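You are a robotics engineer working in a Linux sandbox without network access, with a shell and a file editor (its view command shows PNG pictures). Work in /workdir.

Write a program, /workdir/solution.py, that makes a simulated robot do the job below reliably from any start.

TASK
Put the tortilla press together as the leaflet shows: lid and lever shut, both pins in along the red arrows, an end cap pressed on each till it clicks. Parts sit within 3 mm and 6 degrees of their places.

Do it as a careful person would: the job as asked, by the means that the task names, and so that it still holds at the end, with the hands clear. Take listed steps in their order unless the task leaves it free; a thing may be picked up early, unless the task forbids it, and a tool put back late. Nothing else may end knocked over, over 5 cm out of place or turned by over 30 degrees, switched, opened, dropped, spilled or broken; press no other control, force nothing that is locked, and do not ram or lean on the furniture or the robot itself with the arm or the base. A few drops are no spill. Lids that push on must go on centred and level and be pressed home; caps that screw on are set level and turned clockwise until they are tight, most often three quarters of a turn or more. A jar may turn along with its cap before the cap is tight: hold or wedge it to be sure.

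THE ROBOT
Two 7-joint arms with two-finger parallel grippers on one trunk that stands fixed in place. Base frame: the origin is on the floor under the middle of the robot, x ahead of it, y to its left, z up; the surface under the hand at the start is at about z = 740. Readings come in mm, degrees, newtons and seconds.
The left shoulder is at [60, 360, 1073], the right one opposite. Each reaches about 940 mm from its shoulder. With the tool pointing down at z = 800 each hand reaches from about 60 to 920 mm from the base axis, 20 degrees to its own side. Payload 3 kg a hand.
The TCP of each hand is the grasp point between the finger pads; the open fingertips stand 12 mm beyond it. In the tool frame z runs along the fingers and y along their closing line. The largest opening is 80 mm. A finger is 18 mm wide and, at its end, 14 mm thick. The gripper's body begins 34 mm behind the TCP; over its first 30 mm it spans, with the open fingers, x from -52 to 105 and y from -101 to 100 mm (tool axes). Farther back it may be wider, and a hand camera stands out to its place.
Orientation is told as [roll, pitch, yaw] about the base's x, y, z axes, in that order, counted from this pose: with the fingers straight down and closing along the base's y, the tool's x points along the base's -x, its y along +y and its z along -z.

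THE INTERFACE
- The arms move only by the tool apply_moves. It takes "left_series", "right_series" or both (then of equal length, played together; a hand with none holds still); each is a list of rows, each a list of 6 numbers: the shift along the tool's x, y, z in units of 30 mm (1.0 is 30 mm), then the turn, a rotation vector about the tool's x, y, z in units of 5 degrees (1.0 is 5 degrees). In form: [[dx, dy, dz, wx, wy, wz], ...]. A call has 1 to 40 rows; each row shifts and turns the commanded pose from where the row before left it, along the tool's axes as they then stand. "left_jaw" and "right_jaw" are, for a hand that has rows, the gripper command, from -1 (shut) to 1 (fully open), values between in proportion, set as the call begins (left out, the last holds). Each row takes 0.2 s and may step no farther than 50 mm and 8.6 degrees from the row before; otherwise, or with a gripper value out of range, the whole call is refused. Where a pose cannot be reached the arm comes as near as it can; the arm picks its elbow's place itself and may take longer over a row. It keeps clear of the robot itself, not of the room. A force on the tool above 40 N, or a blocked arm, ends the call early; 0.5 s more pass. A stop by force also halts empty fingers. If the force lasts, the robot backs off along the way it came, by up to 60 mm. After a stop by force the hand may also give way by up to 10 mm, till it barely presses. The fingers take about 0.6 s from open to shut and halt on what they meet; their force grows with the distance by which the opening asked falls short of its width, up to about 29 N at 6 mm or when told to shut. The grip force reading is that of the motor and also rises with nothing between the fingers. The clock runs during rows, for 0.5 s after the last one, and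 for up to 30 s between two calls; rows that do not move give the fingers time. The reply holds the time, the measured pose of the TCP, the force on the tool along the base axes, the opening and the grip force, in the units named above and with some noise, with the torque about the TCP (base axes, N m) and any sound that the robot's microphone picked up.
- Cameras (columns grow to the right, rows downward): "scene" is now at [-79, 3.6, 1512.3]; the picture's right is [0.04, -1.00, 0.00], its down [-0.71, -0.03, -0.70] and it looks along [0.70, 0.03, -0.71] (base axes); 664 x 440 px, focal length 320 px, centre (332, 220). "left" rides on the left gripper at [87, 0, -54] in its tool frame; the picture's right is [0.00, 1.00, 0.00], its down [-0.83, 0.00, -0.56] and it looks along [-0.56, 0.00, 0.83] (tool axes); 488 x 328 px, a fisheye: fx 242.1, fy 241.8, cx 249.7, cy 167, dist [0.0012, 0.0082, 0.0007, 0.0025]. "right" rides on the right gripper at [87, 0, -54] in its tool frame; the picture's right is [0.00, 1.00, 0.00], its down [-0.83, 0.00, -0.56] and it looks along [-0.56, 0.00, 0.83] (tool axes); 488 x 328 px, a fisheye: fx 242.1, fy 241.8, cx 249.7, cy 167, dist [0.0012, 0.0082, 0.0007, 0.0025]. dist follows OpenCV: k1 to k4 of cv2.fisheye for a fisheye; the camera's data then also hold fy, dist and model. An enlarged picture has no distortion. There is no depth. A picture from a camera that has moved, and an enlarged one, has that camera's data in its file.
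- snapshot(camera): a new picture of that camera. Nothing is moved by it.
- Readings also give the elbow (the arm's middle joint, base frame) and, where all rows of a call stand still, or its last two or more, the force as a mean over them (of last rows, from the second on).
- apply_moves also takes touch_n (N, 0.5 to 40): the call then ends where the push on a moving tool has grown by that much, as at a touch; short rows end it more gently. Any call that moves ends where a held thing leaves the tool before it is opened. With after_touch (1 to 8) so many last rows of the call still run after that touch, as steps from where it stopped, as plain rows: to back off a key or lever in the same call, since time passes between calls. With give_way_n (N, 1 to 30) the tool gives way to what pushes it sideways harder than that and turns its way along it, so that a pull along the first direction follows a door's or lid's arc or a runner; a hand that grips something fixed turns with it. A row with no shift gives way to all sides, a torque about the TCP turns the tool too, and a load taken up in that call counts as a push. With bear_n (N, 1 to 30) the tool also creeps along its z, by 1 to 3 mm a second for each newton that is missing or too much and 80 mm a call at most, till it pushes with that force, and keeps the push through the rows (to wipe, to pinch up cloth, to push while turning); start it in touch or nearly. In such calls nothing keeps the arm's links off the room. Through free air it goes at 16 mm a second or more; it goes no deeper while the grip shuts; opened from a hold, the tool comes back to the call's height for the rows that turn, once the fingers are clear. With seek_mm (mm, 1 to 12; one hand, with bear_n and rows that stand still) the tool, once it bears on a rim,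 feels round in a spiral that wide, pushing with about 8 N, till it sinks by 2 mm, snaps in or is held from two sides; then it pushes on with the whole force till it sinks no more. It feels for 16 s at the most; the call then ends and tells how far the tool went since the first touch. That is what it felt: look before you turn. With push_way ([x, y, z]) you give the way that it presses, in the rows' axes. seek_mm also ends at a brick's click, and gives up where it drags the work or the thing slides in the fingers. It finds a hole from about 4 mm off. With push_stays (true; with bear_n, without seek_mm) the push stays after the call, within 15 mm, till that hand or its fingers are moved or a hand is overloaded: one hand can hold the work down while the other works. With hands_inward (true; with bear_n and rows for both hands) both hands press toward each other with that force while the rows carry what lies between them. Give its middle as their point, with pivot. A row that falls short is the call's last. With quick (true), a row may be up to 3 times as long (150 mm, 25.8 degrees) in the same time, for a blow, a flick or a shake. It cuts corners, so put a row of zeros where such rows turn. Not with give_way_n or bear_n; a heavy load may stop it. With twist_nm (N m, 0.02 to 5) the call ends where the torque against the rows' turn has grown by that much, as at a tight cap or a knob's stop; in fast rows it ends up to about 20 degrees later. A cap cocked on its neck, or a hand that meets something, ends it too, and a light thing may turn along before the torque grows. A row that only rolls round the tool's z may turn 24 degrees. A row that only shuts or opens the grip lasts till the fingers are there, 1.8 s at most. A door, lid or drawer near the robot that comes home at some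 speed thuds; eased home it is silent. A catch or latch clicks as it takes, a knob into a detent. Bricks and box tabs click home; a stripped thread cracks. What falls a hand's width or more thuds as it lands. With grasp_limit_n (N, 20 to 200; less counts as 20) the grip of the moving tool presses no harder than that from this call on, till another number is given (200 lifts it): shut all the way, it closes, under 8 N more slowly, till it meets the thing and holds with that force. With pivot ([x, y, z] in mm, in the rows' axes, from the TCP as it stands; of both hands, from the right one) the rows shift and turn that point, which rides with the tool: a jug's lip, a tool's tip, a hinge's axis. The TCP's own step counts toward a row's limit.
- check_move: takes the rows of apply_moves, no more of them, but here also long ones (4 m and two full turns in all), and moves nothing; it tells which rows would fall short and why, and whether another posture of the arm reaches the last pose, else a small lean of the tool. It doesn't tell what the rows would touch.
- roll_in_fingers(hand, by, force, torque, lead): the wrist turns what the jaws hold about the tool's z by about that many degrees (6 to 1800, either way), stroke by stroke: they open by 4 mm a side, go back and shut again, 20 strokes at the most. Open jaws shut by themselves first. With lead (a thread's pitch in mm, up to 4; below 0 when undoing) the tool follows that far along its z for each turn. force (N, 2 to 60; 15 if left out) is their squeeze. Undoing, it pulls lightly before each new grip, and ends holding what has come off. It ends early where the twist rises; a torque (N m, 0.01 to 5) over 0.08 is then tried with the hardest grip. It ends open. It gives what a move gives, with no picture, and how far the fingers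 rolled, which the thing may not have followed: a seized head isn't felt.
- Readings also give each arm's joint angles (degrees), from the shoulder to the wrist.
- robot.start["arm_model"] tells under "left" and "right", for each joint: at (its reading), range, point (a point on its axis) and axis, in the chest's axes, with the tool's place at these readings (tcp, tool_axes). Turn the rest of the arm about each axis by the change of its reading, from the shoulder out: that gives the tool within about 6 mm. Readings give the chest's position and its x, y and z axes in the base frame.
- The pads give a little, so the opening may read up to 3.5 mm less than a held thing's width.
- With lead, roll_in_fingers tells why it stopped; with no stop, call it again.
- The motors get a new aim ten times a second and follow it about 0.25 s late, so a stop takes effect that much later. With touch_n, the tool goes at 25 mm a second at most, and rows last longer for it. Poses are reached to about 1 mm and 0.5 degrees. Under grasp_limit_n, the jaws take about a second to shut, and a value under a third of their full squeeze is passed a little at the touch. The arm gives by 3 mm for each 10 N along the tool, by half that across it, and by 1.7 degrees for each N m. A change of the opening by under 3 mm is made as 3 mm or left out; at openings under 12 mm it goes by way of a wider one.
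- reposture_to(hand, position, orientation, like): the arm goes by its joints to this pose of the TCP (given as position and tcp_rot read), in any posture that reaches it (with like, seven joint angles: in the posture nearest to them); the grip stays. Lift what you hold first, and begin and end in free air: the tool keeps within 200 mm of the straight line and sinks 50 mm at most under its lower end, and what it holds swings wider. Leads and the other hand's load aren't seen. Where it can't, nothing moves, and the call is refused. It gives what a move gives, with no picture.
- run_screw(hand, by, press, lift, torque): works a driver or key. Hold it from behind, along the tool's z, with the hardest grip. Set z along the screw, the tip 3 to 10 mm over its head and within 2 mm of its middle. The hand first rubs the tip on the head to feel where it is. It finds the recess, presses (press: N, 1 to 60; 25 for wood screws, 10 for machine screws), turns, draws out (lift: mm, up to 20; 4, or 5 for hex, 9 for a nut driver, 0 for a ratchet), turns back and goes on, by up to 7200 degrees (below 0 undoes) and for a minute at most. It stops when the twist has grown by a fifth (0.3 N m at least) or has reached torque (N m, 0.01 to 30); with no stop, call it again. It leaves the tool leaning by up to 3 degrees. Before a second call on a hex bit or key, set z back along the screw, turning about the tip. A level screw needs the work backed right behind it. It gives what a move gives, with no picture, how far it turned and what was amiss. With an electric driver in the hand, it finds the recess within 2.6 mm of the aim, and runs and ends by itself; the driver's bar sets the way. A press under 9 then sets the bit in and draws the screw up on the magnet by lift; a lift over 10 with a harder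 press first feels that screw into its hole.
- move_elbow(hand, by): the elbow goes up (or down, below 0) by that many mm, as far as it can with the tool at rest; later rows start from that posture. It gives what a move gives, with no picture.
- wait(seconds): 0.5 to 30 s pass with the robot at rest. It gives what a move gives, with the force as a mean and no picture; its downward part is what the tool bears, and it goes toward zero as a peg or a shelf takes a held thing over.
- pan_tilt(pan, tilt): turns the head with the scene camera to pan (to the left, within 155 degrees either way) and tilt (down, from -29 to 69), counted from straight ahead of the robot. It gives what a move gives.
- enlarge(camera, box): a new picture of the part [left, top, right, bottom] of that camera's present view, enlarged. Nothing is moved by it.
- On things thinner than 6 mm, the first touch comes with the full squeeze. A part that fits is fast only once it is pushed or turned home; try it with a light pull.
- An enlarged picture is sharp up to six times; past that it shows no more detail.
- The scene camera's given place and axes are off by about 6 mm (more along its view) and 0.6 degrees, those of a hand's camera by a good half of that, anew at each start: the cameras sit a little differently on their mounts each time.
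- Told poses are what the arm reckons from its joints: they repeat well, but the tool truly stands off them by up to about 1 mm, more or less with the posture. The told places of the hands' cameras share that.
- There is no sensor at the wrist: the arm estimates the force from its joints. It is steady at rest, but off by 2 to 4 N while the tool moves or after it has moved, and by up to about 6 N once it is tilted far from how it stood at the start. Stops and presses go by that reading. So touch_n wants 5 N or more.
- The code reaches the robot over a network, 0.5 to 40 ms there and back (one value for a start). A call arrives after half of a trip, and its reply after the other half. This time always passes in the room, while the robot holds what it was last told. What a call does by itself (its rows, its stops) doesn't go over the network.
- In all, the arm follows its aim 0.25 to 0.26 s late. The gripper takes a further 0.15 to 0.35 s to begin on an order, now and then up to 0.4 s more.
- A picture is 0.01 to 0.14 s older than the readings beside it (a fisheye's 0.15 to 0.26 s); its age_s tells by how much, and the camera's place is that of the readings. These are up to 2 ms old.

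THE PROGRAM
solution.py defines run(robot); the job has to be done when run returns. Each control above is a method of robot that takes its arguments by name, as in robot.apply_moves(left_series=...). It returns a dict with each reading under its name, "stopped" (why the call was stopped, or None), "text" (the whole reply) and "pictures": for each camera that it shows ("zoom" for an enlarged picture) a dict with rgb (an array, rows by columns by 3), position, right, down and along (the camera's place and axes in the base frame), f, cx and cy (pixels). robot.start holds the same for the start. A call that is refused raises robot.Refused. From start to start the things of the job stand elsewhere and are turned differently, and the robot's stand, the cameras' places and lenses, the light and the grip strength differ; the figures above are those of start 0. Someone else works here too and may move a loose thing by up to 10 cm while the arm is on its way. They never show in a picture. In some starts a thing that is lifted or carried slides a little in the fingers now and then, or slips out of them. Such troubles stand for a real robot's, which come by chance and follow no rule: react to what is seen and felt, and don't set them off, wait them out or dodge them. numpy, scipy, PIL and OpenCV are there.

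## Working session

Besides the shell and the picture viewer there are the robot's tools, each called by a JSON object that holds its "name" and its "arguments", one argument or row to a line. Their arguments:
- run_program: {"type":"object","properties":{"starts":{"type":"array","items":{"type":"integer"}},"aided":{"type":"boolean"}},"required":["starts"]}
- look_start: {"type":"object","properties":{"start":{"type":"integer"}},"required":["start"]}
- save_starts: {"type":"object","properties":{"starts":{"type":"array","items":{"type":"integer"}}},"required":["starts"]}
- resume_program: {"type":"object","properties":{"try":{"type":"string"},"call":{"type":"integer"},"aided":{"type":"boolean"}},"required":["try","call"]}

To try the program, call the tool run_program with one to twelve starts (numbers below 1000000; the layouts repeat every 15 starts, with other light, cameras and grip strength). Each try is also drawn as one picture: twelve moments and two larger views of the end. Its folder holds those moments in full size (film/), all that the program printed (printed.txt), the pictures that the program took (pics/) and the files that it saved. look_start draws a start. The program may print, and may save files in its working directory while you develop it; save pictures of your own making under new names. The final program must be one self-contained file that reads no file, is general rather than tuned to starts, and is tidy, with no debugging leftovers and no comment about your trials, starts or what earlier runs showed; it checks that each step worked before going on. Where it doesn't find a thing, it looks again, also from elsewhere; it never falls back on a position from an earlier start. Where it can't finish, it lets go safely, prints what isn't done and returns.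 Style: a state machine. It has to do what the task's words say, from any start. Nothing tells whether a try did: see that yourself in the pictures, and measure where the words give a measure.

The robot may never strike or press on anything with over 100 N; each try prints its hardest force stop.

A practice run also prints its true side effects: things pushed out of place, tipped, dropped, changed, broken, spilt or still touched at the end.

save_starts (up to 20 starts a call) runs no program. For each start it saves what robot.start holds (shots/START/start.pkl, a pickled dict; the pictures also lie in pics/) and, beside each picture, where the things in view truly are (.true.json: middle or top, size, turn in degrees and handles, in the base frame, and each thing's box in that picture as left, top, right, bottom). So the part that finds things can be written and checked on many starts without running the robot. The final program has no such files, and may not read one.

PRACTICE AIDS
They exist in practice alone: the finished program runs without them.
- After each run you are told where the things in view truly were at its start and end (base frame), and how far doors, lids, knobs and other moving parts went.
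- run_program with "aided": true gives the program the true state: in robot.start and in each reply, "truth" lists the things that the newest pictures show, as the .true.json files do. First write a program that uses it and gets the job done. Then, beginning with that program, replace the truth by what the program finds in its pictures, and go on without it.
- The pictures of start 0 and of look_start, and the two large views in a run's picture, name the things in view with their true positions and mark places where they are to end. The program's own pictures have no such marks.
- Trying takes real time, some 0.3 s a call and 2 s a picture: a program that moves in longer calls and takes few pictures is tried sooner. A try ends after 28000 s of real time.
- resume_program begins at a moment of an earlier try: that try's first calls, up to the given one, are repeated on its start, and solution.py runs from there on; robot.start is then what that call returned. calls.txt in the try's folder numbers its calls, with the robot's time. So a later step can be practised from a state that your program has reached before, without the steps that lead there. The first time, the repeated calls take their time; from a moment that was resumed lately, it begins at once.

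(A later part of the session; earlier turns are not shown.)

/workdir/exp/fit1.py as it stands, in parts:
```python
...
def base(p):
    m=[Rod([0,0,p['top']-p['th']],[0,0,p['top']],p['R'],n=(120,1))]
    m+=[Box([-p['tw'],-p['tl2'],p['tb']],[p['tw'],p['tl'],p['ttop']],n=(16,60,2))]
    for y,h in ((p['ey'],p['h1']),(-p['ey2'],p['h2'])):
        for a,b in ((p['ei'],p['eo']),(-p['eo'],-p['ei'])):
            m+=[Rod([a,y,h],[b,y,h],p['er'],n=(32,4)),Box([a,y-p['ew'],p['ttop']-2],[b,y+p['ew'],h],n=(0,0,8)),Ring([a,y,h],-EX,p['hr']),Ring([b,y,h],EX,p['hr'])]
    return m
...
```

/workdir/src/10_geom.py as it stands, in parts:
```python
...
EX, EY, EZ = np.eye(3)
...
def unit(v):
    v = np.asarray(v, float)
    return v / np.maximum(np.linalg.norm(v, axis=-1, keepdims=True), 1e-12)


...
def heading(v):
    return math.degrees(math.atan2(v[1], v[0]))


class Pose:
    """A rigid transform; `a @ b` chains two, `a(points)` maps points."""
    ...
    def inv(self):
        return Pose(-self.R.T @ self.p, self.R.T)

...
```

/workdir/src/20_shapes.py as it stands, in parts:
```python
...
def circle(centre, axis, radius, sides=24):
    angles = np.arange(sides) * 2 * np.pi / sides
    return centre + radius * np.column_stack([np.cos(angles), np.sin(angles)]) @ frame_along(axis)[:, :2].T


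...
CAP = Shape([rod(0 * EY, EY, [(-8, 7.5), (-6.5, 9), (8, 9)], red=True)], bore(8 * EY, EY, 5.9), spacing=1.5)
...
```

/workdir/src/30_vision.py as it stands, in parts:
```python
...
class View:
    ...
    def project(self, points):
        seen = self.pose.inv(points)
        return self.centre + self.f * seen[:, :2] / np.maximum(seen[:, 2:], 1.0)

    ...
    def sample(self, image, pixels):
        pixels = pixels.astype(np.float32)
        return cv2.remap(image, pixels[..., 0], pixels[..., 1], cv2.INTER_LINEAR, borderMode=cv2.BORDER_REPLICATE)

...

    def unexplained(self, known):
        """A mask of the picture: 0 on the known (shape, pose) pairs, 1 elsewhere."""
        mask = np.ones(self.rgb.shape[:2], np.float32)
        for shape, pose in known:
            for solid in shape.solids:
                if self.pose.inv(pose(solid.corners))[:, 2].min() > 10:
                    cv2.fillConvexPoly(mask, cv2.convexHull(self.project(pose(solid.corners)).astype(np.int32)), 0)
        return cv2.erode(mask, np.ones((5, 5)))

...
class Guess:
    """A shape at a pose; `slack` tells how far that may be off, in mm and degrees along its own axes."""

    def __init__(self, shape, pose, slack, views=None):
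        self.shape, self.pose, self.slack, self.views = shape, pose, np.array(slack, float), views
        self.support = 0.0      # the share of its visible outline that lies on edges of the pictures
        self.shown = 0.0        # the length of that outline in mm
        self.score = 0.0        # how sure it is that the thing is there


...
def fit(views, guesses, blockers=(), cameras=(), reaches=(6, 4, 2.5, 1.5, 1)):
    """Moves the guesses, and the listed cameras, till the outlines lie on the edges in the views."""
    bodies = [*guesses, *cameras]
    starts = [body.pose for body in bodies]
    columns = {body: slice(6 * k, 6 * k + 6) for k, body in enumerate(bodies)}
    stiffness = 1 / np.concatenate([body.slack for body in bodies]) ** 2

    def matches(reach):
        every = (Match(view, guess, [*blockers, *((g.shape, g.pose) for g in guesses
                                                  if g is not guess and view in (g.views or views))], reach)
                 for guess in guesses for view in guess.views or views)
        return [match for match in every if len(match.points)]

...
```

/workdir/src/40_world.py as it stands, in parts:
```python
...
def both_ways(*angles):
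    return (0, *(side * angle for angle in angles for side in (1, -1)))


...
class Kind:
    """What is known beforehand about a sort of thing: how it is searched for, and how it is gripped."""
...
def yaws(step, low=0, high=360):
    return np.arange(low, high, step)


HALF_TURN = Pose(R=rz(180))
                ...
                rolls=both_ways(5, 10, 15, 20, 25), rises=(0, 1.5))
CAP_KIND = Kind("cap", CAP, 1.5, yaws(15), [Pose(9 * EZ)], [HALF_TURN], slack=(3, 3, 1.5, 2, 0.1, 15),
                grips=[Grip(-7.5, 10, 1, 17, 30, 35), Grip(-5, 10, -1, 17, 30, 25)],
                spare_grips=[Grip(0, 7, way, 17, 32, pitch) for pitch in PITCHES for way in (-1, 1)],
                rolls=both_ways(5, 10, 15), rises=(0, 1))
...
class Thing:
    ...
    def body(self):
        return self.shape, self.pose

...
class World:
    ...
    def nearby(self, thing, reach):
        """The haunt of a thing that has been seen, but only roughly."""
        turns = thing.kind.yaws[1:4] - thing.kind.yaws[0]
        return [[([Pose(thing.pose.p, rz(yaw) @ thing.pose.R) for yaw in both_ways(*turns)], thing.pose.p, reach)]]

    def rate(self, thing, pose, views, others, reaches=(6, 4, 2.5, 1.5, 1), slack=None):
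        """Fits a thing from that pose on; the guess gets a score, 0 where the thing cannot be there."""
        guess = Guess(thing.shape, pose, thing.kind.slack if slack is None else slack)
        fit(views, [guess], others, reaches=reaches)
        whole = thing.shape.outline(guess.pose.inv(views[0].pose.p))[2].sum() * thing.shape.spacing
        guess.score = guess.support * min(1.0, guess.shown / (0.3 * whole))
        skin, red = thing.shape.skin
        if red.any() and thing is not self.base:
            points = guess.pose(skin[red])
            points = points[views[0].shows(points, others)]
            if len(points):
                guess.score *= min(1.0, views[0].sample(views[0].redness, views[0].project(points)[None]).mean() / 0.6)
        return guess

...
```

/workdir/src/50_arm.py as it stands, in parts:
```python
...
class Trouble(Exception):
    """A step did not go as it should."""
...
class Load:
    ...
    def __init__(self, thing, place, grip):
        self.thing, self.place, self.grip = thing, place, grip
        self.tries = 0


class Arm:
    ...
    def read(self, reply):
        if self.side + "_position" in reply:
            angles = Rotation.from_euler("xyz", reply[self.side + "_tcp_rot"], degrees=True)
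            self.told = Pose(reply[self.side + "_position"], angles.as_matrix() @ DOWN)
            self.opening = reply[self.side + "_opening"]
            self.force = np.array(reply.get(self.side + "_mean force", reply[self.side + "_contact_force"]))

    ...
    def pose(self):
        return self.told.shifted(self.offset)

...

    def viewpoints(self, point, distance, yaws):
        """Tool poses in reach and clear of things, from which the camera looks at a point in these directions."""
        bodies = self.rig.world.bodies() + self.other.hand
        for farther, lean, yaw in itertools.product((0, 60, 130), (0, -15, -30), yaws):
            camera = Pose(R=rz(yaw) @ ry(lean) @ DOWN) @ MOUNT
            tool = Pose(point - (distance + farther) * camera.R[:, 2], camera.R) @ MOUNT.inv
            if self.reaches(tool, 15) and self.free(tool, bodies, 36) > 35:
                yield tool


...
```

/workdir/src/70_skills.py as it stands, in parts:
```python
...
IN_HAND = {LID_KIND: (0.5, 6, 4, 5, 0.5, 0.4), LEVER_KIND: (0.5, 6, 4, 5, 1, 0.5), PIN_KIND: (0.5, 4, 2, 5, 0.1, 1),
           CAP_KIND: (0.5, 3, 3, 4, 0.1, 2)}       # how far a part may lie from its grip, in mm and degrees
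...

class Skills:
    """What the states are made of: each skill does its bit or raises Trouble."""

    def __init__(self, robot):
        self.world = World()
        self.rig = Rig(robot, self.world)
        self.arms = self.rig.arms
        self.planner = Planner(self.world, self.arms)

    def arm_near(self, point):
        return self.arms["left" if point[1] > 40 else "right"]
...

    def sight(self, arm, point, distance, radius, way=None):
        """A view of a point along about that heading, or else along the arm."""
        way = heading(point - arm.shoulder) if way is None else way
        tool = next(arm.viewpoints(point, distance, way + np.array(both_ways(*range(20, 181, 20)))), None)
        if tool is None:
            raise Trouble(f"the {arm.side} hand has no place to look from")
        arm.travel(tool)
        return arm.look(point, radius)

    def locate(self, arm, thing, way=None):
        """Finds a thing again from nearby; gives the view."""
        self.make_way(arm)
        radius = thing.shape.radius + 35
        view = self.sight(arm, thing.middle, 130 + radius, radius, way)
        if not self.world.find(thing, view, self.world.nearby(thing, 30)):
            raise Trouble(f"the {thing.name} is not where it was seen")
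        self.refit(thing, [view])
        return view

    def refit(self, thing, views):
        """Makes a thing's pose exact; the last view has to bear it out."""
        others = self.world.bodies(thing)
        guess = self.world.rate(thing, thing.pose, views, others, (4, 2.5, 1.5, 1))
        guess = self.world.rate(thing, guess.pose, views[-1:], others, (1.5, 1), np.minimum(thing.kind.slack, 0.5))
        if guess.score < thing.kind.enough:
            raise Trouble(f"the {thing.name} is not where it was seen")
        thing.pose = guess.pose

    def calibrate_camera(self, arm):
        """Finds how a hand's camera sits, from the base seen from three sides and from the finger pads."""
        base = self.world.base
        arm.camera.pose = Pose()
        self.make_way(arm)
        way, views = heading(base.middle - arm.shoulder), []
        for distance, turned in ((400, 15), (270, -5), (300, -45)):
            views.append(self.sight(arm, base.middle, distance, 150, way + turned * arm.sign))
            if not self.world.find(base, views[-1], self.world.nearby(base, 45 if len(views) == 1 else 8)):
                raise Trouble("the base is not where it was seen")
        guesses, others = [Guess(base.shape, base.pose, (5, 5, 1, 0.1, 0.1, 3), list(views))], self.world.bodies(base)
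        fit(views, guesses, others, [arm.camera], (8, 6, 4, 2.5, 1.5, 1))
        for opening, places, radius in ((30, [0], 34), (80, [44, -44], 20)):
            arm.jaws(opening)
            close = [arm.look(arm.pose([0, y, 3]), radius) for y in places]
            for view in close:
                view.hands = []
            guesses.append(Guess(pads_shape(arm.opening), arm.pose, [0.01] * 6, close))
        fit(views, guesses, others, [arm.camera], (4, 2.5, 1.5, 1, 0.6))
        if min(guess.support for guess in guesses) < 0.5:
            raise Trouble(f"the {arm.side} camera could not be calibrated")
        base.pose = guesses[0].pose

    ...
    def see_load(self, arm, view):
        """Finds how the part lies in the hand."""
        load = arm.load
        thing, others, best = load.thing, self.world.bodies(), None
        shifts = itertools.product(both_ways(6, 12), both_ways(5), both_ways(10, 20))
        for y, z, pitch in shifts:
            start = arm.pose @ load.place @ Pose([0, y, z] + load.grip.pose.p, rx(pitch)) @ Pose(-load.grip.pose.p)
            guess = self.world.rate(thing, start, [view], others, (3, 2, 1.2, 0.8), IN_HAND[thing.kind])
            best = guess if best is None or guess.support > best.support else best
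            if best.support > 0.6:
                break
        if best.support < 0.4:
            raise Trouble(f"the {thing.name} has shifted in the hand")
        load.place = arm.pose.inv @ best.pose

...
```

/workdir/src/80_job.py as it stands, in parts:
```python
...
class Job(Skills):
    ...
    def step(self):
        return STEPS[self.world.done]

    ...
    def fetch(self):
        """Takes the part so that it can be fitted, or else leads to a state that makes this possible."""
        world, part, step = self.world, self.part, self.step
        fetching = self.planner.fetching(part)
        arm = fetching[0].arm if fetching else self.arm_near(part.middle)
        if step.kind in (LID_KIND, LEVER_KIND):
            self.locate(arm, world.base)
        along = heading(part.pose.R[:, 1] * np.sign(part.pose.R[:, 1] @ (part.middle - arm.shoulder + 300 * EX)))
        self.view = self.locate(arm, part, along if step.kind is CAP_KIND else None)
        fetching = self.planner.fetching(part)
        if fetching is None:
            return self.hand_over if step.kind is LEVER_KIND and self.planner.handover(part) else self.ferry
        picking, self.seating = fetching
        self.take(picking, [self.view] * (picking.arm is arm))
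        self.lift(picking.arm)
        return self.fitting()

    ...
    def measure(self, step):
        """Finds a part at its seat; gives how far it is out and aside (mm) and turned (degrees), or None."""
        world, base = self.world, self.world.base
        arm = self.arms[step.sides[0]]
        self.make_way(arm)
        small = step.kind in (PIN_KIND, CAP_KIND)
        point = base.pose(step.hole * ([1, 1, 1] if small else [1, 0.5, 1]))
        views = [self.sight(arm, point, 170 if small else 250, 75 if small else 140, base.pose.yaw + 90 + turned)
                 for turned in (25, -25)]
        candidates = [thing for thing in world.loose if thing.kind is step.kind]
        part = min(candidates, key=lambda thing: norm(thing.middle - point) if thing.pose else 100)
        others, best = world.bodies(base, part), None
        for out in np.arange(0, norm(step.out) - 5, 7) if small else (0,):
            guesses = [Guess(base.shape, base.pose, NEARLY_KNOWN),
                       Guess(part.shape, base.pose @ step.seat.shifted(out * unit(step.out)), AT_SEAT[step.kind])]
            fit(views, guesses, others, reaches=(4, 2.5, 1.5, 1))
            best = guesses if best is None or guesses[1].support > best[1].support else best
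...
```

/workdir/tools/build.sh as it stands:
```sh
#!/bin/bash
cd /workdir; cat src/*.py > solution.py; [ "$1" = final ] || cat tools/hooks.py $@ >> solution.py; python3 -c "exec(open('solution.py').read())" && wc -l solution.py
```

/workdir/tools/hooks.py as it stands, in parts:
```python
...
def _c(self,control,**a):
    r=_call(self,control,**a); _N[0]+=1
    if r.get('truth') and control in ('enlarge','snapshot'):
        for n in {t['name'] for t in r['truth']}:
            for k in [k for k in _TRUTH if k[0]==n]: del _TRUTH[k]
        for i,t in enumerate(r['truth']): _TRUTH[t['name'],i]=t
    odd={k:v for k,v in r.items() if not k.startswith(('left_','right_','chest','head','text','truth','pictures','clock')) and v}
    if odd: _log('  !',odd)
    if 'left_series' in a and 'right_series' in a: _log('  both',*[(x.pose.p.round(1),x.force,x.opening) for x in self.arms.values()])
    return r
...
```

```bash
cd /workdir && python3 - <<'E'
import re
def sub(f,a,b,n=1):
    s=open(f).read(); assert s.count(a)>=1,(f,a); open(f,'w').write(s.replace(a,b) if n==0 else s.replace(a,b,n))
open('tools/ed.py','w').write('''def sub(f,a,b):
    f='/workdir/'+f; s=open(f).read(); assert s.count(a)==1,(f,a,s.count(a)); open(f,'w').write(s.replace(a,b))
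''')
import sys; sys.path.insert(0,'tools')
from ed import sub
sub('src/30_vision.py','''    """A shape at a pose; `slack` tells how far that may be off, in mm and degrees along its own axes."""

    def __init__(self, shape, pose, slack, views=None):
        self.shape, self.pose, self.slack, self.views = shape, pose, np.array(slack, float), views
''','''    """A shape at a pose; `slack` tells how far it may be from the expected one, in mm and degrees along its axes."""

    def __init__(self, shape, pose, slack, views=None, expected=None):
        self.shape, self.pose, self.slack, self.views = shape, pose, np.array(slack, float), views
        self.expected = expected or pose
''')
sub('src/30_vision.py','''    starts = [body.pose for body in bodies]
''','''    starts = [guess.expected for guess in guesses] + [camera.pose for camera in cameras]
''')
sub('src/30_vision.py','''    def unexplained(self, known):''','''    def shows_hole(self, centre, axis, radius):
        """Whether a round face is clearly darker in its middle than at its rim."""
        inner, rim = (self.sample(self.image, self.project(circle(centre, axis, share * radius))[None])[..., 0]
                      for share in (0.33, 0.8))
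        return np.median(rim) - np.percentile(inner, 20) > 0.22

    def unexplained(self, known):''')
sub('src/40_world.py','''CAP_KIND = Kind("cap", CAP, 1.5, yaws(15), [Pose(9 * EZ)], [HALF_TURN], slack''','''CAP_KIND = Kind("cap", CAP, 1.5, yaws(15, 90, 270), [Pose(9 * EZ)], slack''')
sub('src/40_world.py','''thing.kind.yaws[1:4]''','''thing.kind.yaws[1:7]''')
sub('src/40_world.py','''reaches=(6, 4, 2.5, 1.5, 1), slack=None):''','''reaches=(6, 4, 2.5, 1.5, 1), slack=None, expected=None):''')
sub('src/40_world.py','''thing.kind.slack if slack is None else slack)''','''thing.kind.slack if slack is None else slack, expected=expected)''')
sub('src/50_arm.py','''        self.thing, self.place, self.grip = thing, place, grip
''','''        self.thing, self.grip = thing, grip
        self.place = self.first_place = place       # its pose in tool axes, now and when it was gripped
''')
sub('src/50_arm.py','''    def viewpoints(self, point, distance, yaws):''','''    def viewpoints(self, point, distance, yaws, leans):''')
sub('src/50_arm.py','''(0, 60, 130), (0, -15, -30), yaws)''','''(0, 60, 130), leans, yaws)''')
sub('src/70_skills.py','''    def sight(self, arm, point, distance, radius, way=None):
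        """A view of a point along about that heading, or else along the arm."""
        way = heading(point - arm.shoulder) if way is None else way
        tool = next(arm.viewpoints(point, distance, way + np.array(both_ways(*range(20, 181, 20)))), None)
''','''    def sight(self, arm, point, distance, radius, ways=None, leans=(0, -15, -30)):
        """A view of a point along one of those headings, or else along about that of the arm."""
        tool = next(arm.viewpoints(point, distance, ways or around(heading(point - arm.shoulder)), leans), None)
''')
sub('src/70_skills.py','''    def locate(self, arm, thing, way=None):''','''    def locate(self, arm, thing, **looking):''')
sub('src/70_skills.py','''130 + radius, radius, way)''','''130 + radius, radius, **looking)''')
sub('src/70_skills.py','''    def refit(self, thing, views):''','''    def locate_cap(self, arm, cap):
        """Finds a cap again, and sees which of its ends is open."""
        for _ in range(3):
            axis = heading(cap.pose.R[:, 1])
            ways = [axis + end + turned for turned in both_ways(15, 30) for end in (180, 0)]
            view = self.locate(arm, cap, ways=ways, leans=(8, 0, 16))
            facing = unit(cap.pose.inv(view.pose.p))[1]
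            if abs(facing) > 0.42:
                if view.shows_hole(cap.pose(8 * np.sign(facing) * EY), cap.pose.R[:, 1], 9) != (facing > 0):
                    cap.pose = cap.pose @ HALF_TURN
                    self.refit(cap, [view])
                return view
        raise Trouble("the ends of the cap could not be seen")

    def refit(self, thing, views):''')
sub('src/70_skills.py','''150, way + turned * arm.sign))''','''150, around(way + turned * arm.sign)))''')
sub('src/70_skills.py','''(3, 2, 1.2, 0.8), IN_HAND[thing.kind])''','''(3, 2, 1.2, 0.8), IN_HAND[thing.kind],
                                    arm.pose @ load.first_place)''')
sub('src/70_skills.py','''

class Skills:''','''

def around(way):
    """Headings all round, the nearest to that one first."""
    return [way + turned for turned in both_ways(*range(20, 181, 20))]


class Skills:''')
sub('src/80_job.py','''        along = heading(part.pose.R[:, 1] * np.sign(part.pose.R[:, 1] @ (part.middle - arm.shoulder + 300 * EX)))
        self.view = self.locate(arm, part, along if step.kind is CAP_KIND else None)
''','''        self.view = (self.locate_cap if step.kind is CAP_KIND else self.locate)(arm, part)
''')
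sub('src/80_job.py','''base.pose.yaw + 90 + turned)
                 for turned in (25, -25)]''','''
                            around(base.pose.yaw + 90 + turned)) for turned in (25, -25)]''')
sub('src/80_job.py','''75 if small else 140, \n''','''75 if small else 140,\n''')
sub('tools/hooks.py',"'left_','right_',","'left_','right_','left joints','right joints','stopped in',")
E
tools/build.sh; cat runs/015_start0/calls.txt | sed -n '185,192p' | cut -c1-150
```

```text
1967 solution.py
185 265.2 s wait
186 265.2 s enlarge
187 267.9 s apply_moves
188 268.9 s wait
189 268.9 s enlarge
190 274.0 s apply_moves
191 277.5 s apply_moves
192 278.5 s wait
```

{"name": "run_program", "arguments": {
  "starts": [0,1],
  "aided": true
}}

```text
start 0: the program ran to its end; ended at 559 s after 384 calls; force stops 0; side effects: none; picture: runs/016_start0/film.png
truly, at the start (base frame, mm): press base middle [773.0, 83.0, 776.0], turned -74.0 degrees; press lid middle [771.0, 356.0, 753.0], turned -139.0 degrees; press lever middle [582.0, -324.0, 756.0], turned -156.0 degrees; hinge pin middle [781.0, -113.0, 770.0], turned 17.0 degrees; hinge pin middle [847.0, -92.0, 770.0], turned 17.0 degrees; end cap middle [574.0, 327.0, 769.0], turned 169.0 degrees; end cap middle [563.0, 269.0, 769.0], turned 169.0 degrees; cap rest middle [569.0, 298.0, 751.0], turned -101.0 degrees; lever rest middle [667.0, -282.0, 751.0], turned -123.0 degrees; pin rest middle [814.0, -105.0, 755.0], turned -73.0 degrees
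truly, at the end (base frame, mm): press base middle [664.0, 59.0, 776.0], turned -100.0 degrees; press lid middle [680.0, 59.0, 781.0], turned -101.0 degrees; press lever middle [661.0, -121.0, 756.0], turned -120.0 degrees; hinge pin middle [762.0, 43.0, 782.0], turned -10.0 degrees; hinge pin middle [848.0, -91.0, 770.0], turned 18.0 degrees; end cap middle [574.0, 327.0, 769.0], turned 169.0 degrees; end cap middle [768.0, 75.0, 783.0], turned -13.0 degrees; cap rest middle [569.0, 298.0, 751.0], turned -101.0 degrees; lever rest middle [667.0, -282.0, 751.0], turned -123.0 degrees
The lid is 0.4 mm out, 2.2 mm aside and 0.4 degrees off.
The lid is 0.8 mm out, 1.4 mm aside and 0.4 degrees off.
The pin of the lid is 0.7 mm out, 0.1 mm aside and 0.9 degrees off.
The cap of the lid is 0.9 mm out, 1.0 mm aside and 0.7 degrees off.
Trouble: the lever could not be lined up.
Not done: lever, pin of the lever, cap of the lever.

start 1: the program ran to its end; ended at 180 s after 130 calls; force stops 1, the hardest at 40 N; side effects: none; picture: runs/016_start1/film.png
truly, at the start (base frame, mm): press base middle [695.0, 24.0, 776.0], turned 93.0 degrees; press lid middle [830.0, 322.0, 753.0], turned 38.0 degrees; press lever middle [839.0, -282.0, 762.0], turned 115.0 degrees; hinge pin middle [740.0, -150.0, 770.0], turned -3.0 degrees; hinge pin middle [809.0, -154.0, 770.0], turned -3.0 degrees; end cap middle [649.0, 369.0, 769.0], turned 159.0 degrees; end cap middle [627.0, 313.0, 769.0], turned 159.0 degrees; lever rest middle [743.0, -269.0, 751.0], turned -98.0 degrees; cap rest middle [639.0, 341.0, 751.0], turned -111.0 degrees; pin rest middle [774.0, -155.0, 755.0], turned -93.0 degrees
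truly, at the end (base frame, mm): press base middle [680.0, 34.0, 776.0], turned 169.0 degrees; press lid middle [830.0, 322.0, 753.0], turned 38.0 degrees; press lever middle [839.0, -282.0, 762.0], turned 115.0 degrees; hinge pin middle [740.0, -150.0, 770.0], turned -3.0 degrees; hinge pin middle [809.0, -154.0, 770.0], turned -3.0 degrees; end cap middle [649.0, 369.0, 769.0], turned 159.0 degrees; end cap middle [627.0, 313.0, 769.0], turned 159.0 degrees; cap rest middle [639.0, 341.0, 751.0], turned -111.0 degrees; pin rest middle [774.0, -155.0, 755.0], turned -93.0 degrees; lever rest middle [743.0, -269.0, 751.0], turned -98.0 degrees; leaflet middle [1141.0, 79.0, 873.0], turned -89.0 degrees
Trouble: the base was not found.
The lid is -3.8 mm out, 0.3 mm aside and 0.3 degrees off.
Trouble: the left arm was stopped: stopped in row 28 (left hand): the force on the tool passed its limit at 40 N (the readings are from after the stop); the commanded pose is now the measured one.
Trouble: apply_moves was refused: 1.25 is not a number from -1 to 1.
Not done: pin of the lid, cap of the lid, lever, pin of the lever, cap of the lever.
```

```bash
cd /workdir; sed -n '/^.*PUT_CAP/,$p' runs/016_start0/log.txt | cut -c1-170
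```

```text
  477 PUT_CAP done 2 call 261
  485   travel left (775.0, 104.0, 827.9 | 179.7, -34.9, -100.7) e [-1.   0.1  0.4]
  487    fit v[51] CAP 0.87 109mm d(1.0,0.3)
  487   load (0.1, -0.2, 0.9 | -0.3, 0.2, -0.3)
  487    fit v[51] PRESS 0.72 648mm d(1.3,0.5)
  490   jaws right 0 0.0
  499   travel right (744.5, -39.0, 838.2 | 180.0, 25.1, -101.8) e [-0.4 -0.4  0.2]
  503    fit v[52] PRESS 0.67 666mm d(1.8,1.0)
  510   feel right (751.3, -16.1, 789.3 | 180.0, 25.1, -100.8)  e [0.1 0.6 0.4] F [ 0.78 -0.23  1.03]
  520   feel right (753.2, -6.3, 789.3 | 180.0, 25.1, -100.8)  e [-0.4 -0.3 -0.7] F [ 0.65 -0.44  0.74]
  526   feel left (773.5, 99.9, 792.6 | 179.7, -35.2, -100.3)  e [0.8 0.6 0.1] F [ 1.52 -0.47  0.21]
  536    fit v[53] CAP 0.79 119mm d(0.9,2.5)
  536   load (0.2, 0.2, 1.6 | 2.2, 0.2, -0.4)
  536    fit v[53] PRESS 0.72 459mm d(2.4,0.9)
  548    fit v[54] CAP 0.84 116mm d(0.3,3.6)
  548   load (0.3, 0.1, 1.9 | -1.3, 0.2, 0.3)
  548    fit v[54] PRESS 0.74 448mm d(0.5,0.1)
  561    fit v[55] CAP 0.84 104mm d(0.7,0.8)
  561   load (0.1, -0.1, 1.3 | -1.4, 0.2, -0.5)
  561    fit v[55] PRESS 0.70 442mm d(0.5,0.0)
  572    fit v[56] CAP 0.83 107mm d(0.2,0.3)
  572   load (0.1, -0.2, 1.1 | -1.1, 0.2, -0.4)
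  572    fit v[56] PRESS 0.72 448mm d(0.3,0.0)
  576   feel left (769.6, 81.0, 789.7 | 179.7, -36.0, -101.2)  e [-0.1  0.4  1.1] F [0.08 2.95 3.48]
  580   both (array([769.4,  81.8, 790.8]), array([0.56, 5.36, 3.24]), 17.0) (array([753.4,  -6.8, 788.8]), array([-1.47, -4.48,  0.25]), 0.0)
  584   both (array([769.7,  81.6, 790.9]), array([0.06, 7.6 , 3.42]), 17.0) (array([753.5,  -6.7, 788.7]), array([-2.2 , -6.66,  0.26]), 0.0)
  588   both (array([769.7,  81.5, 790.9]), array([-0.29,  9.66,  4.43]), 17.0) (array([753.6,  -6.6, 788.5]), array([-2.67, -8.49,  0.25]), 0.0)
  593   both (array([769.9,  81.7, 791. ]), array([-0.33, 12.75,  3.4 ]), 17.0) (array([754.5,  -6.2, 788.6]), array([ -4.95, -13.12,  -0.27]), 0.0)
  597   ! {'heard': 'snap'}
  597   both (array([770. ,  81.3, 791. ]), array([-3.13, 15.13,  5.06]), 17.0) (array([754.7,  -5.8, 788.7]), array([ -4.64, -14.59,  -0.29]), 0.0)
  602   both (array([769.6,  81.5, 790.8]), array([0.25, 2.83, 4.34]), 17.0) (array([752.9,  -5.7, 789. ]), array([ 0.62, -2.93,  0.8 ]), 0.0)
  606   jaws left 26 26.0
  615 CHECK done 2 call 313
  622   travel left (752.7, 39.8, 867.9 | -180.0, 0.0, -166.8) e [-0.4  0.   0.2]
  626   travel left (754.2, 47.2, 867.9 | 180.0, 0.0, 143.2) e [-0.3 -0.6 -0.3]
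  628    fit v[57, 58] PRESS 0.70 1289mm d(2.0,0.5) CAP 0.86 159mm d(2.0,1.2)
  628 >> The cap of the lid is 0.9 mm out, 1.0 mm aside and 0.7 degrees off.
  628 PLAN done 3 call 320
  628 FETCH done 3 call 320
  638   travel right (604.5, 19.1, 959.2 | 180.0, 0.0, -145.2) e [ 0.3 -0.  -1.5]
  640    fit v[59] PRESS 0.65 1846mm d(4.9,1.2)
  640    fit v[59] PRESS 0.50 1865mm d(4.6,0.5)
  640    fit v[59] PRESS 0.66 1844mm d(0.5,0.1)
  640    fit v[59] PRESS 0.66 1844mm d(0.2,0.3)
  640   at base (665.8, 60.7, 741.3 | -0.1, 0.1, -100.5) truth-est [-0.9 -1.8 -1.3]
  643   travel right (510.4, -329.2, 934.7 | -180.0, 0.0, -176.1) e [-0.8  0.  -0.8]
  644    fit v[60] LEVER 0.84 596mm d(9.7,3.0)
  644    fit v[60] LEVER 0.62 596mm d(2.0,5.7)
  644    fit v[60] LEVER 0.71 607mm d(9.5,3.2)
  644    fit v[60] LEVER 0.59 605mm d(3.4,3.8)
  644    fit v[60] LEVER 0.84 596mm d(1.3,0.5)
  644    fit v[60] LEVER 0.84 596mm d(0.0,0.0)
  644   at lever (542.7, -229.5, 745.6 | 0.7, 3.1, -156.7) truth-est [-0.1 -2.   2.1]
  646   jaws right 28 28.0
  648   travel right (570.9, -308.5, 845.5 | 176.9, 0.7, 113.2) e [ 0.3 -0.4 -0.3]
  650    fit v[60, 61] LEVER 0.83 1117mm d(5.1,2.8)
  650    fit v[61] LEVER 0.88 521mm d(0.8,0.3)
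  650   at lever (540.7, -231.5, 750.6 | -1.0, 1.4, -155.4) truth-est [-0.4 -0.8  0.1]
  653   feel right (575.5, -309.8, 786.1 | 178.6, -1.0, 114.6)  e [ 0.  -0.  -0.6] F [-0.32  0.36  1.08]
  655    fit v[60, 61, 62] LEVER 0.84 1642mm d(0.5,1.0)
  655    fit v[62] LEVER 0.89 523mm d(0.9,0.4)
  655   at lever (540.6, -231.8, 751.1 | -0.7, 0.4, -155.4) truth-est [-0.5 -0.6 -0.8]
  656   feel right (576.0, -309.5, 777.0 | 179.6, -0.7, 114.6)  e [-0.1  0.6  0.1] F [ 0.48 -0.34  0.73]
  661   feel right (576.0, -309.2, 757.0 | 179.6, -0.7, 114.6)  e [0.2 0.3 0.5] F [-0.95 -0.58  1.09]
  667   jaws right 0 13.5
  671   feel right (575.4, -309.5, 781.8 | 179.5, -1.0, 114.7)  e [-0.2  0.   0.2] F [ 0.   -0.22 -1.94]
  671 SET_DOWN done 3 call 346
  678   travel right (650.8, 62.5, 877.7 | 179.8, -0.3, 169.6) e [-1.   0.  -1.1]
  681    fit v[63] LEVER 0.72 426mm d(1.2,1.7)
  681   load (-0.3, -0.0, 0.9 | -1.4, 0.4, -0.1)
  681    fit v[63] PRESS 0.81 560mm d(1.0,0.5)
  684   feel right (650.3, 64.4, 838.4 | -179.7, 1.3, 169.0)  e [0.1 0.3 0.3] F [ 0.43  0.08 -0.07]
  693    fit v[64] LEVER 0.71 427mm d(0.5,0.3)
  693   load (-0.2, -0.4, 0.5 | -1.3, 0.1, -0.0)
  693    fit v[64] PRESS 0.74 620mm d(0.9,2.0)
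  696    fit v[65] LEVER 0.70 419mm d(0.3,0.8)
  696   load (-0.1, -0.2, 0.2 | -0.6, -0.2, -0.0)
  696    fit v[65] PRESS 0.79 591mm d(0.2,0.7)
  704    fit v[66] LEVER 0.70 431mm d(0.1,0.8)
  704   load (-0.1, -0.4, 0.2 | -1.4, 0.0, 0.0)
  704    fit v[66] PRESS 0.79 632mm d(0.3,0.1)
  710    fit v[67] LEVER 0.71 427mm d(0.1,0.2)
  710   load (-0.1, -0.4, 0.3 | -1.2, 0.1, -0.0)
  711    fit v[67] PRESS 0.81 588mm d(0.4,0.0)
  717    fit v[68] LEVER 0.68 429mm d(1.0,0.4)
  717   load (-0.3, -0.3, -0.7 | -0.7, -0.1, -0.1)
  717    fit v[68] PRESS 0.81 589mm d(0.3,0.1)
  717 >> Trouble: the lever could not be lined up.
  717 GIVE_UP done 3 call 377
  721   feel right (651.7, 63.7, 888.5 | -179.9, 1.0, 171.7)  e [-0.2  0.  -0.8] F [-0.05 -0.35 -2.96]
  725   travel right (646.5, -112.4, 807.8 | 179.9, 0.7, 150.1) e [0.  0.3 0.1]
  729   ! {'stopped': "stopped in row 14 (right hand): the force on the tool changed by as much as was asked; the commanded pose now lies on the row's line, as far along 
  729   feel right (646.5, -112.4, 758.8 | 179.9, 0.7, 150.1) touch e [ 1.1 -0.1  1.5] F [ 0.  -0.1  0.1]
  730   jaws right 28 27.5
  732 FINISH done 3 call 383
  735 >> Not done: lever, pin of the lever, cap of the lever.
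  735 END calls 384
```

```bash
cd /workdir && cat runs/016_start1/log.txt | cut -c1-170
```

```text
    0 SURVEY done 0 call 0
   16 CALIBRATE done 0 call 10
   21   travel left (568.6, 55.7, 1053.6 | 180.0, 0.0, 167.6) e [-0.1 -0.3  0.3]
   23    fit v[2] BASE 0.74 1633mm d(2.9,0.9)
   23    fit v[2] BASE 0.58 1629mm d(3.1,0.9)
   26   travel left (644.2, 55.6, 945.8 | 180.0, 0.0, 147.6) e [ 0.3 -0.1  0.5]
   27    fit v[3] BASE 0.74 1642mm d(1.7,0.1)
   27    fit v[3] BASE 0.57 1551mm d(3.5,0.2)
   29   travel left (671.8, 98.0, 970.4 | 180.0, -0.0, 107.6) e [0.1 0.8 0.2]
   31    fit v[4] BASE 0.73 1665mm d(1.9,0.2)
   31    fit v[4] BASE 0.50 1567mm d(1.4,0.0)
   31    fit v[2, 3, 4] BASE 0.76 4945mm d(3.7,0.6)
   33   jaws left 30 30.1
   37   jaws left 80 79.4
   41    fit v[2, 3, 4] BASE 0.75 4942mm d(0.4,0.1) pads 0.93 149mm d(0.0,0.0) pads 0.87 149mm d(0.0,0.0)
   48   travel right (563.0, -15.1, 1052.5 | -180.0, 0.0, -163.9) e [ 1.7 -0.1  0.3]
   50    fit v[8] BASE 0.69 1626mm d(2.2,0.5)
   50    fit v[8] BASE 0.56 1644mm d(1.7,0.5)
   52   travel right (645.7, -17.4, 945.0 | -180.0, 0.0, -143.9) e [-0.4  0.8  0.1]
   54    fit v[9] BASE 0.67 1594mm d(1.6,0.1)
   54    fit v[9] BASE 0.54 1596mm d(2.3,0.1)
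   57   travel right (678.3, -57.1, 970.3 | -180.0, 0.0, -103.9) e [-0.1 -0.6 -0.3]
   59    fit v[10] BASE 0.67 1593mm d(1.1,0.2)
   59    fit v[10] BASE 0.45 1641mm d(1.9,0.1)
   59    fit v[8, 9, 10] BASE 0.70 4835mm d(1.9,0.3)
   61   jaws right 30 30.4
   65   jaws right 80 80.0
   69    fit v[8, 9, 10] BASE 0.70 4835mm d(1.0,0.1) pads 0.88 149mm d(0.0,0.0) pads 0.81 149mm d(0.0,0.0)
   69 SURVEY done 0 call 45
   81 LOOK_AROUND done 0 call 54
   88   travel left (361.1, 211.0, 959.3 | 180.0, 0.0, 153.7) e [ 0.3 -0.1 -0.1]
   90    fit v[16] BASE 0.23 1596mm d(3.6,1.0)
   90    fit v[16] BASE 0.23 1632mm d(1.9,1.2)
   90    fit v[16] BASE 0.23 1596mm d(3.6,1.0)
   90    fit v[16] BASE 0.23 1632mm d(1.9,1.2)
   90    fit v[16] BASE 0.19 1490mm d(1.8,1.0)
   90    fit v[16] BASE 0.19 1614mm d(1.9,1.2)
   90    fit v[16] BASE 0.19 1490mm d(1.8,1.0)
   90    fit v[16] BASE 0.19 1614mm d(1.9,1.2)
   91    fit v[16] LID 0.35 1026mm d(2.5,2.9)
   91    fit v[16] LID 0.35 1026mm d(2.5,2.9)
   91    fit v[16] LID 0.23 1028mm d(5.5,2.9)
   91    fit v[16] LID 0.23 1028mm d(5.5,2.9)
   91    fit v[16] CAP 0.48 91mm d(1.7,5.0)
   91    fit v[16] CAP 0.46 91mm d(1.6,5.2)
   91    fit v[16] CAP 0.69 122mm d(2.3,10.2)
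   91    fit v[16] CAP 0.45 91mm d(0.7,7.4)
   91    fit v[16] CAP 0.45 91mm d(0.7,7.4)
   91    fit v[16] CAP 0.47 91mm d(2.1,4.5)
   91    fit v[16] CAP 0.47 91mm d(2.1,4.5)
   94   travel left (536.1, 198.9, 959.3 | 180.0, 0.0, 161.3) e [ 0.2 -0.7 -0.8]
   96    fit v[17] BASE 0.15 1394mm d(1.7,0.9)
   96    fit v[17] BASE 0.16 1324mm d(2.9,0.2)
   96    fit v[17] BASE 0.15 1394mm d(1.7,0.9)
   96    fit v[17] BASE 0.16 1324mm d(2.9,0.2)
   96    fit v[17] BASE 0.14 791mm d(2.5,2.1)
   96    fit v[17] BASE 0.14 802mm d(2.5,0.4)
   96    fit v[17] BASE 0.14 791mm d(2.5,2.1)
   96    fit v[17] BASE 0.14 802mm d(2.5,0.4)
   96    fit v[17] LID 0.30 819mm d(3.7,1.2)
   96    fit v[17] LID 0.30 819mm d(3.7,1.2)
   96    fit v[17] LID 0.18 795mm d(1.6,1.9)
   96    fit v[17] LID 0.18 795mm d(1.6,1.9)
   96    fit v[17] CAP 0.52 105mm d(1.7,1.4)
   96    fit v[17] CAP 0.48 100mm d(1.9,4.8)
   96    fit v[17] CAP 0.49 91mm d(2.1,2.4)
   97    fit v[17] CAP 0.44 107mm d(1.5,3.0)
   97    fit v[17] CAP 0.44 107mm d(1.5,3.0)
   97    fit v[17] CAP 0.49 91mm d(0.6,2.2)
   97    fit v[17] CAP 0.49 91mm d(0.6,2.2)
  100   travel left (350.9, 350.5, 959.3 | 180.0, 0.0, 178.1) e [-0.8 -1.3  0.6]
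  102    fit v[18] BASE 0.20 1635mm d(3.6,0.5)
  102    fit v[18] BASE 0.19 1537mm d(4.2,0.4)
  102    fit v[18] BASE 0.20 1635mm d(3.6,0.5)
  102    fit v[18] BASE 0.19 1537mm d(4.2,0.4)
  102    fit v[18] BASE 0.20 1529mm d(2.0,0.5)
  103    fit v[18] BASE 0.19 1549mm d(0.8,1.0)
  103    fit v[18] BASE 0.20 1529mm d(2.0,0.5)
  103    fit v[18] BASE 0.19 1549mm d(0.8,1.0)
  103    fit v[18] LID 0.28 1036mm d(7.0,2.9)
  103    fit v[18] LID 0.28 1036mm d(7.0,2.9)
  103    fit v[18] LID 0.30 1019mm d(5.0,1.6)
  103    fit v[18] LID 0.30 1019mm d(5.0,1.6)
  103    fit v[18] CAP 0.66 126mm d(3.0,1.8)
  103    fit v[18] CAP 0.47 148mm d(1.5,15.0)
  103    fit v[18] CAP 0.56 81mm d(0.8,1.0)
  103    fit v[18] CAP 0.62 126mm d(2.4,11.3)
  103    fit v[18] CAP 0.62 126mm d(2.4,11.3)
  103    fit v[18] CAP 0.47 147mm d(1.8,10.8)
  103    fit v[18] CAP 0.47 147mm d(1.8,10.8)
  105   travel left (530.9, 349.4, 959.3 | 180.0, 0.0, 178.7) e [ 0.5  0.  -0.2]
  107    fit v[19] BASE 0.20 1581mm d(0.9,0.1)
  107    fit v[19] BASE 0.20 1532mm d(1.4,0.2)
  107    fit v[19] BASE 0.20 1581mm d(0.9,0.1)
  107    fit v[19] BASE 0.20 1532mm d(1.4,0.2)
  107    fit v[19] BASE 0.19 1190mm d(0.4,0.0)
  107    fit v[19] BASE 0.21 1141mm d(3.7,1.1)
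  107    fit v[19] BASE 0.19 1190mm d(0.4,0.0)
  107    fit v[19] BASE 0.21 1141mm d(3.7,1.1)
  107    fit v[19] LID 0.24 987mm d(3.7,2.5)
  107    fit v[19] LID 0.24 987mm d(3.7,2.5)
  107    fit v[19] LID 0.25 1044mm d(4.6,4.4)
  107    fit v[19] LID 0.25 1044mm d(4.6,4.4)
  107    fit v[19] CAP 0.84 133mm d(1.5,7.3)
  107    fit v[19] CAP 0.84 133mm d(2.8,7.4)
  107    fit v[19] CAP 0.67 119mm d(1.8,15.6)
  111   travel left (358.9, 488.3, 959.3 | -180.0, 0.0, -156.8) e [-1.3 -1.   0.9]
  113    fit v[20] BASE 0.19 1498mm d(1.7,0.9)
  113    fit v[20] BASE 0.17 1637mm d(0.9,0.9)
  113    fit v[20] BASE 0.19 1498mm d(1.7,0.9)
  113    fit v[20] BASE 0.17 1637mm d(0.9,0.9)
  113    fit v[20] BASE 0.13 1438mm d(2.7,1.0)
  113    fit v[20] BASE 0.12 1519mm d(2.3,0.5)
  113    fit v[20] BASE 0.13 1438mm d(2.7,1.0)
  113    fit v[20] BASE 0.12 1519mm d(2.3,0.5)
  113    fit v[20] LID 0.21 1023mm d(4.4,1.0)
  113    fit v[20] LID 0.21 1023mm d(4.4,1.0)
  113    fit v[20] LID 0.26 1028mm d(5.2,2.7)
  113    fit v[20] LID 0.26 1028mm d(5.2,2.7)
  116   travel left (534.9, 499.4, 959.3 | -180.0, 0.0, -163.6) e [ 0.2  0.9 -0.9]
  117    fit v[21] BASE 0.15 1581mm d(0.8,1.0)
  117    fit v[21] BASE 0.15 1620mm d(1.7,1.3)
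  117    fit v[21] BASE 0.15 1581mm d(0.8,1.0)
  118    fit v[21] BASE 0.15 1620mm d(1.7,1.3)
  118    fit v[21] BASE 0.16 1551mm d(2.6,0.4)
  118    fit v[21] BASE 0.15 1588mm d(2.8,0.9)
  118    fit v[21] BASE 0.16 1551mm d(2.6,0.4)
  118    fit v[21] BASE 0.15 1588mm d(2.8,0.9)
  118    fit v[21] LID 0.20 1047mm d(0.9,4.2)
  118    fit v[21] LID 0.20 1047mm d(0.9,4.2)
  118    fit v[21] LID 0.24 1050mm d(5.1,3.6)
  118    fit v[21] LID 0.24 1050mm d(5.1,3.6)
  123   travel right (375.9, -78.5, 959.3 | -180.0, 0.0, -138.3) e [1.4 1.  1. ]
  125    fit v[22] BASE 0.19 1554mm d(0.3,0.9)
  125    fit v[22] BASE 0.20 1622mm d(1.9,0.7)
  125    fit v[22] BASE 0.19 1554mm d(0.3,0.9)
  125    fit v[22] BASE 0.20 1622mm d(1.9,0.7)
  125    fit v[22] BASE 0.17 1596mm d(2.8,0.8)
  125    fit v[22] BASE 0.16 1680mm d(2.4,0.8)
  125    fit v[22] BASE 0.17 1596mm d(2.8,0.8)
  125    fit v[22] BASE 0.16 1680mm d(2.4,0.8)
  126    fit v[22] LID 0.28 1026mm d(5.6,4.4)
  126    fit v[22] LID 0.28 1026mm d(5.6,4.4)
  126    fit v[22] LID 0.31 1033mm d(5.1,8.0)
  126    fit v[22] LID 0.31 1033mm d(5.1,8.0)
  129   travel right (532.8, -32.2, 959.3 | -180.0, 0.0, -168.6) e [ 0.8 -1.2 -0.5]
  131    fit v[23] BASE 0.20 1252mm d(0.5,1.6)
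  131    fit v[23] BASE 0.17 1191mm d(0.6,1.1)
  131    fit v[23] BASE 0.20 1252mm d(0.5,1.6)
  131    fit v[23] BASE 0.17 1191mm d(0.6,1.1)
  131    fit v[23] BASE 0.19 1154mm d(1.0,0.0)
  131    fit v[23] BASE 0.16 1043mm d(2.1,0.7)
  131    fit v[23] BASE 0.19 1154mm d(1.0,0.0)
  131    fit v[23] BASE 0.16 1043mm d(2.1,0.7)
  131    fit v[23] LID 0.18 824mm d(4.3,3.3)
  131    fit v[23] LID 0.18 824mm d(4.3,3.3)
  131    fit v[23] LID 0.22 795mm d(4.9,2.4)
  131    fit v[23] LID 0.22 795mm d(4.9,2.4)
  135   travel right (358.9, -231.7, 959.3 | -180.0, 0.0, -156.8) e [ 0.   0.8 -0.3]
  138    fit v[24] BASE 0.19 1581mm d(2.5,0.2)
  138    fit v[24] BASE 0.19 1553mm d(2.9,1.3)
  138    fit v[24] BASE 0.19 1581mm d(2.5,0.2)
  138    fit v[24] BASE 0.19 1553mm d(2.9,1.3)
  138    fit v[24] BASE 0.21 1512mm d(0.8,2.2)
  138    fit v[24] BASE 0.23 1465mm d(2.4,2.1)
  138    fit v[24] BASE 0.21 1512mm d(0.8,2.2)
  138    fit v[24] BASE 0.23 1465mm d(2.4,2.1)
  138    fit v[24] LID 0.22 1023mm d(4.9,0.2)
  138    fit v[24] LID 0.22 1023mm d(4.9,0.2)
  138    fit v[24] LID 0.18 1057mm d(2.4,2.8)
  138    fit v[24] LID 0.18 1057mm d(2.4,2.8)
  140   travel right (534.9, -220.6, 959.3 | -180.0, 0.0, -163.6) e [-0.6  0.3  0.4]
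  142    fit v[25] BASE 0.16 1590mm d(4.3,0.7)
  142    fit v[25] BASE 0.17 1615mm d(5.9,0.7)
  142    fit v[25] BASE 0.16 1590mm d(4.3,0.7)
  142    fit v[25] BASE 0.17 1615mm d(5.9,0.7)
  142    fit v[25] BASE 0.19 1512mm d(0.6,0.6)
  142    fit v[25] BASE 0.18 1580mm d(0.6,0.7)
  143    fit v[25] BASE 0.19 1512mm d(0.6,0.6)
  143    fit v[25] BASE 0.18 1580mm d(0.6,0.7)
  143    fit v[25] LID 0.17 988mm d(3.7,7.1)
  143    fit v[25] LID 0.17 988mm d(3.7,7.1)
  143    fit v[25] LID 0.15 1019mm d(5.4,2.9)
  143    fit v[25] LID 0.15 1019mm d(5.4,2.9)
  145   travel right (350.9, -369.5, 959.3 | 180.0, 0.0, 178.1) e [ 0.1 -0.3 -1. ]
  147    fit v[26] BASE 0.16 1535mm d(0.9,0.9)
  147    fit v[26] BASE 0.15 1607mm d(1.2,1.0)
  147    fit v[26] BASE 0.16 1535mm d(0.9,0.9)
  147    fit v[26] BASE 0.15 1607mm d(1.2,1.0)
  147    fit v[26] BASE 0.20 1602mm d(3.8,1.6)
  147    fit v[26] BASE 0.18 1617mm d(3.8,1.8)
  147    fit v[26] BASE 0.20 1602mm d(3.8,1.6)
  147    fit v[26] BASE 0.18 1617mm d(3.8,1.8)
  147    fit v[26] LID 0.25 1025mm d(2.6,3.7)
  147    fit v[26] LID 0.25 1025mm d(2.6,3.7)
  147    fit v[26] LID 0.26 1031mm d(5.9,3.8)
  148    fit v[26] LID 0.26 1031mm d(5.9,3.8)
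  150   travel right (530.9, -370.6, 959.3 | 180.0, 0.0, 178.7) e [ 0.  -0.5  0.5]
  152    fit v[27] BASE 0.14 1541mm d(2.8,0.4)
  152    fit v[27] BASE 0.14 1509mm d(1.5,0.0)
  152    fit v[27] BASE 0.14 1541mm d(2.8,0.4)
  152    fit v[27] BASE 0.14 1509mm d(1.5,0.0)
  152    fit v[27] BASE 0.18 1516mm d(0.5,1.3)
  152    fit v[27] BASE 0.16 1602mm d(2.2,1.2)
  152    fit v[27] BASE 0.18 1516mm d(0.5,1.3)
  152    fit v[27] BASE 0.16 1602mm d(2.2,1.2)
  152    fit v[27] LID 0.22 1002mm d(1.2,5.2)
  152    fit v[27] LID 0.22 1002mm d(1.2,5.2)
  152    fit v[27] LID 0.14 1041mm d(7.2,3.6)
  152    fit v[27] LID 0.14 1041mm d(7.2,3.6)
  152 >> Trouble: the base was not found.
  152 RECOVER done 0 call 91
  152 SURVEY done 0 call 91
  162 CALIBRATE done 0 call 100
  162 RESUME done 0 call 100
  170   travel right (631.6, -15.4, 959.8 | -180.0, 0.0, -148.9) e [-2.2  0.6 -0.8]
  172    fit v[30] BASE 0.70 1606mm d(1.2,0.0)
  172    fit v[30] BASE 0.55 1619mm d(2.9,0.0)
  172    fit v[30] BASE 0.70 1606mm d(0.2,0.0)
  172    fit v[30] BASE 0.70 1606mm d(0.1,0.0)
  172   at base (695.7, 23.2, 739.3 | 0.0, 0.0, 93.1) truth-est [-1.7  0.7  0.7]
  172 CHECK done 0 call 103
  179   travel left (694.3, 45.9, 935.5 | 180.0, 0.0, 28.1) e [1.7 0.7 0.9]
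  184   travel left (696.7, 0.5, 935.5 | 180.0, 0.0, -21.9) e [0.6 0.5 0.3]
  186    fit v[31, 32] BASE 0.76 2254mm d(0.7,0.6) LID 0.50 1810mm d(4.3,0.8)
  186 >> The lid is -3.8 mm out, 0.3 mm aside and 0.3 degrees off.
  186 PLAN done 1 call 110
  186 MOVE_BASE done 1 call 110
  190   jaws left 80 79.4
  193   travel left (780.5, 26.4, 893.7 | 180.0, -10.0, 2.5) e [-0.8 -0.1 -0.4]
  194    fit v[33] PRESS 0.52 1859mm d(1.9,0.0)
  194    fit v[33] PRESS 0.52 1859mm d(0.2,0.0)
  194   at base (694.0, 22.9, 738.5 | -0.1, 0.0, 92.5) truth-est [0.  1.1 1.5]
  197   feel left (789.0, 27.1, 834.2 | 180.0, -10.1, 2.5)  e [-0.4 -0.2 -0.4] F [0.12 1.51 1.57]
  198    fit v[33, 34] PRESS 0.49 3254mm d(0.2,0.0)
  198    fit v[34] PRESS 0.46 1380mm d(0.4,0.0)
  198   at base (694.2, 22.8, 739.1 | -0.0, 0.0, 92.5) truth-est [-0.2  1.1  0.9]
  200   feel left (791.0, 27.1, 824.9 | 180.0, -10.0, 2.5)  e [ 0.5 -0.1 -0.2] F [-0.93  0.87  1.54]
  204   feel left (794.5, 27.2, 805.2 | 180.0, -10.0, 2.5)  e [ 0.   0.1 -0.2] F [-0.52  0.9   2.25]
  210   jaws left 0 48.0
  220   ! {'stopped': 'stopped in row 28 (left hand): the force on the tool passed its limit at 40 N (the readings are from after the stop); the commanded pose is now the
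  220 >> Trouble: the left arm was stopped: stopped in row 28 (left hand): the force on the tool passed its limit at 40 N (the readings are from after the stop); the comm
  220 GIVE_UP done 1 call 128
  222   ! {'stops so far': '1, the hardest at 40 N'}
  222   jaws left 80 80.0
  222 >> Trouble: apply_moves was refused: 1.25 is not a number from -1 to 1.
  222 >> Not done: pin of the lid, cap of the lid, lever, pin of the lever, cap of the lever.
  222 END calls 129
```

View /workdir/runs/016_start1/film.png

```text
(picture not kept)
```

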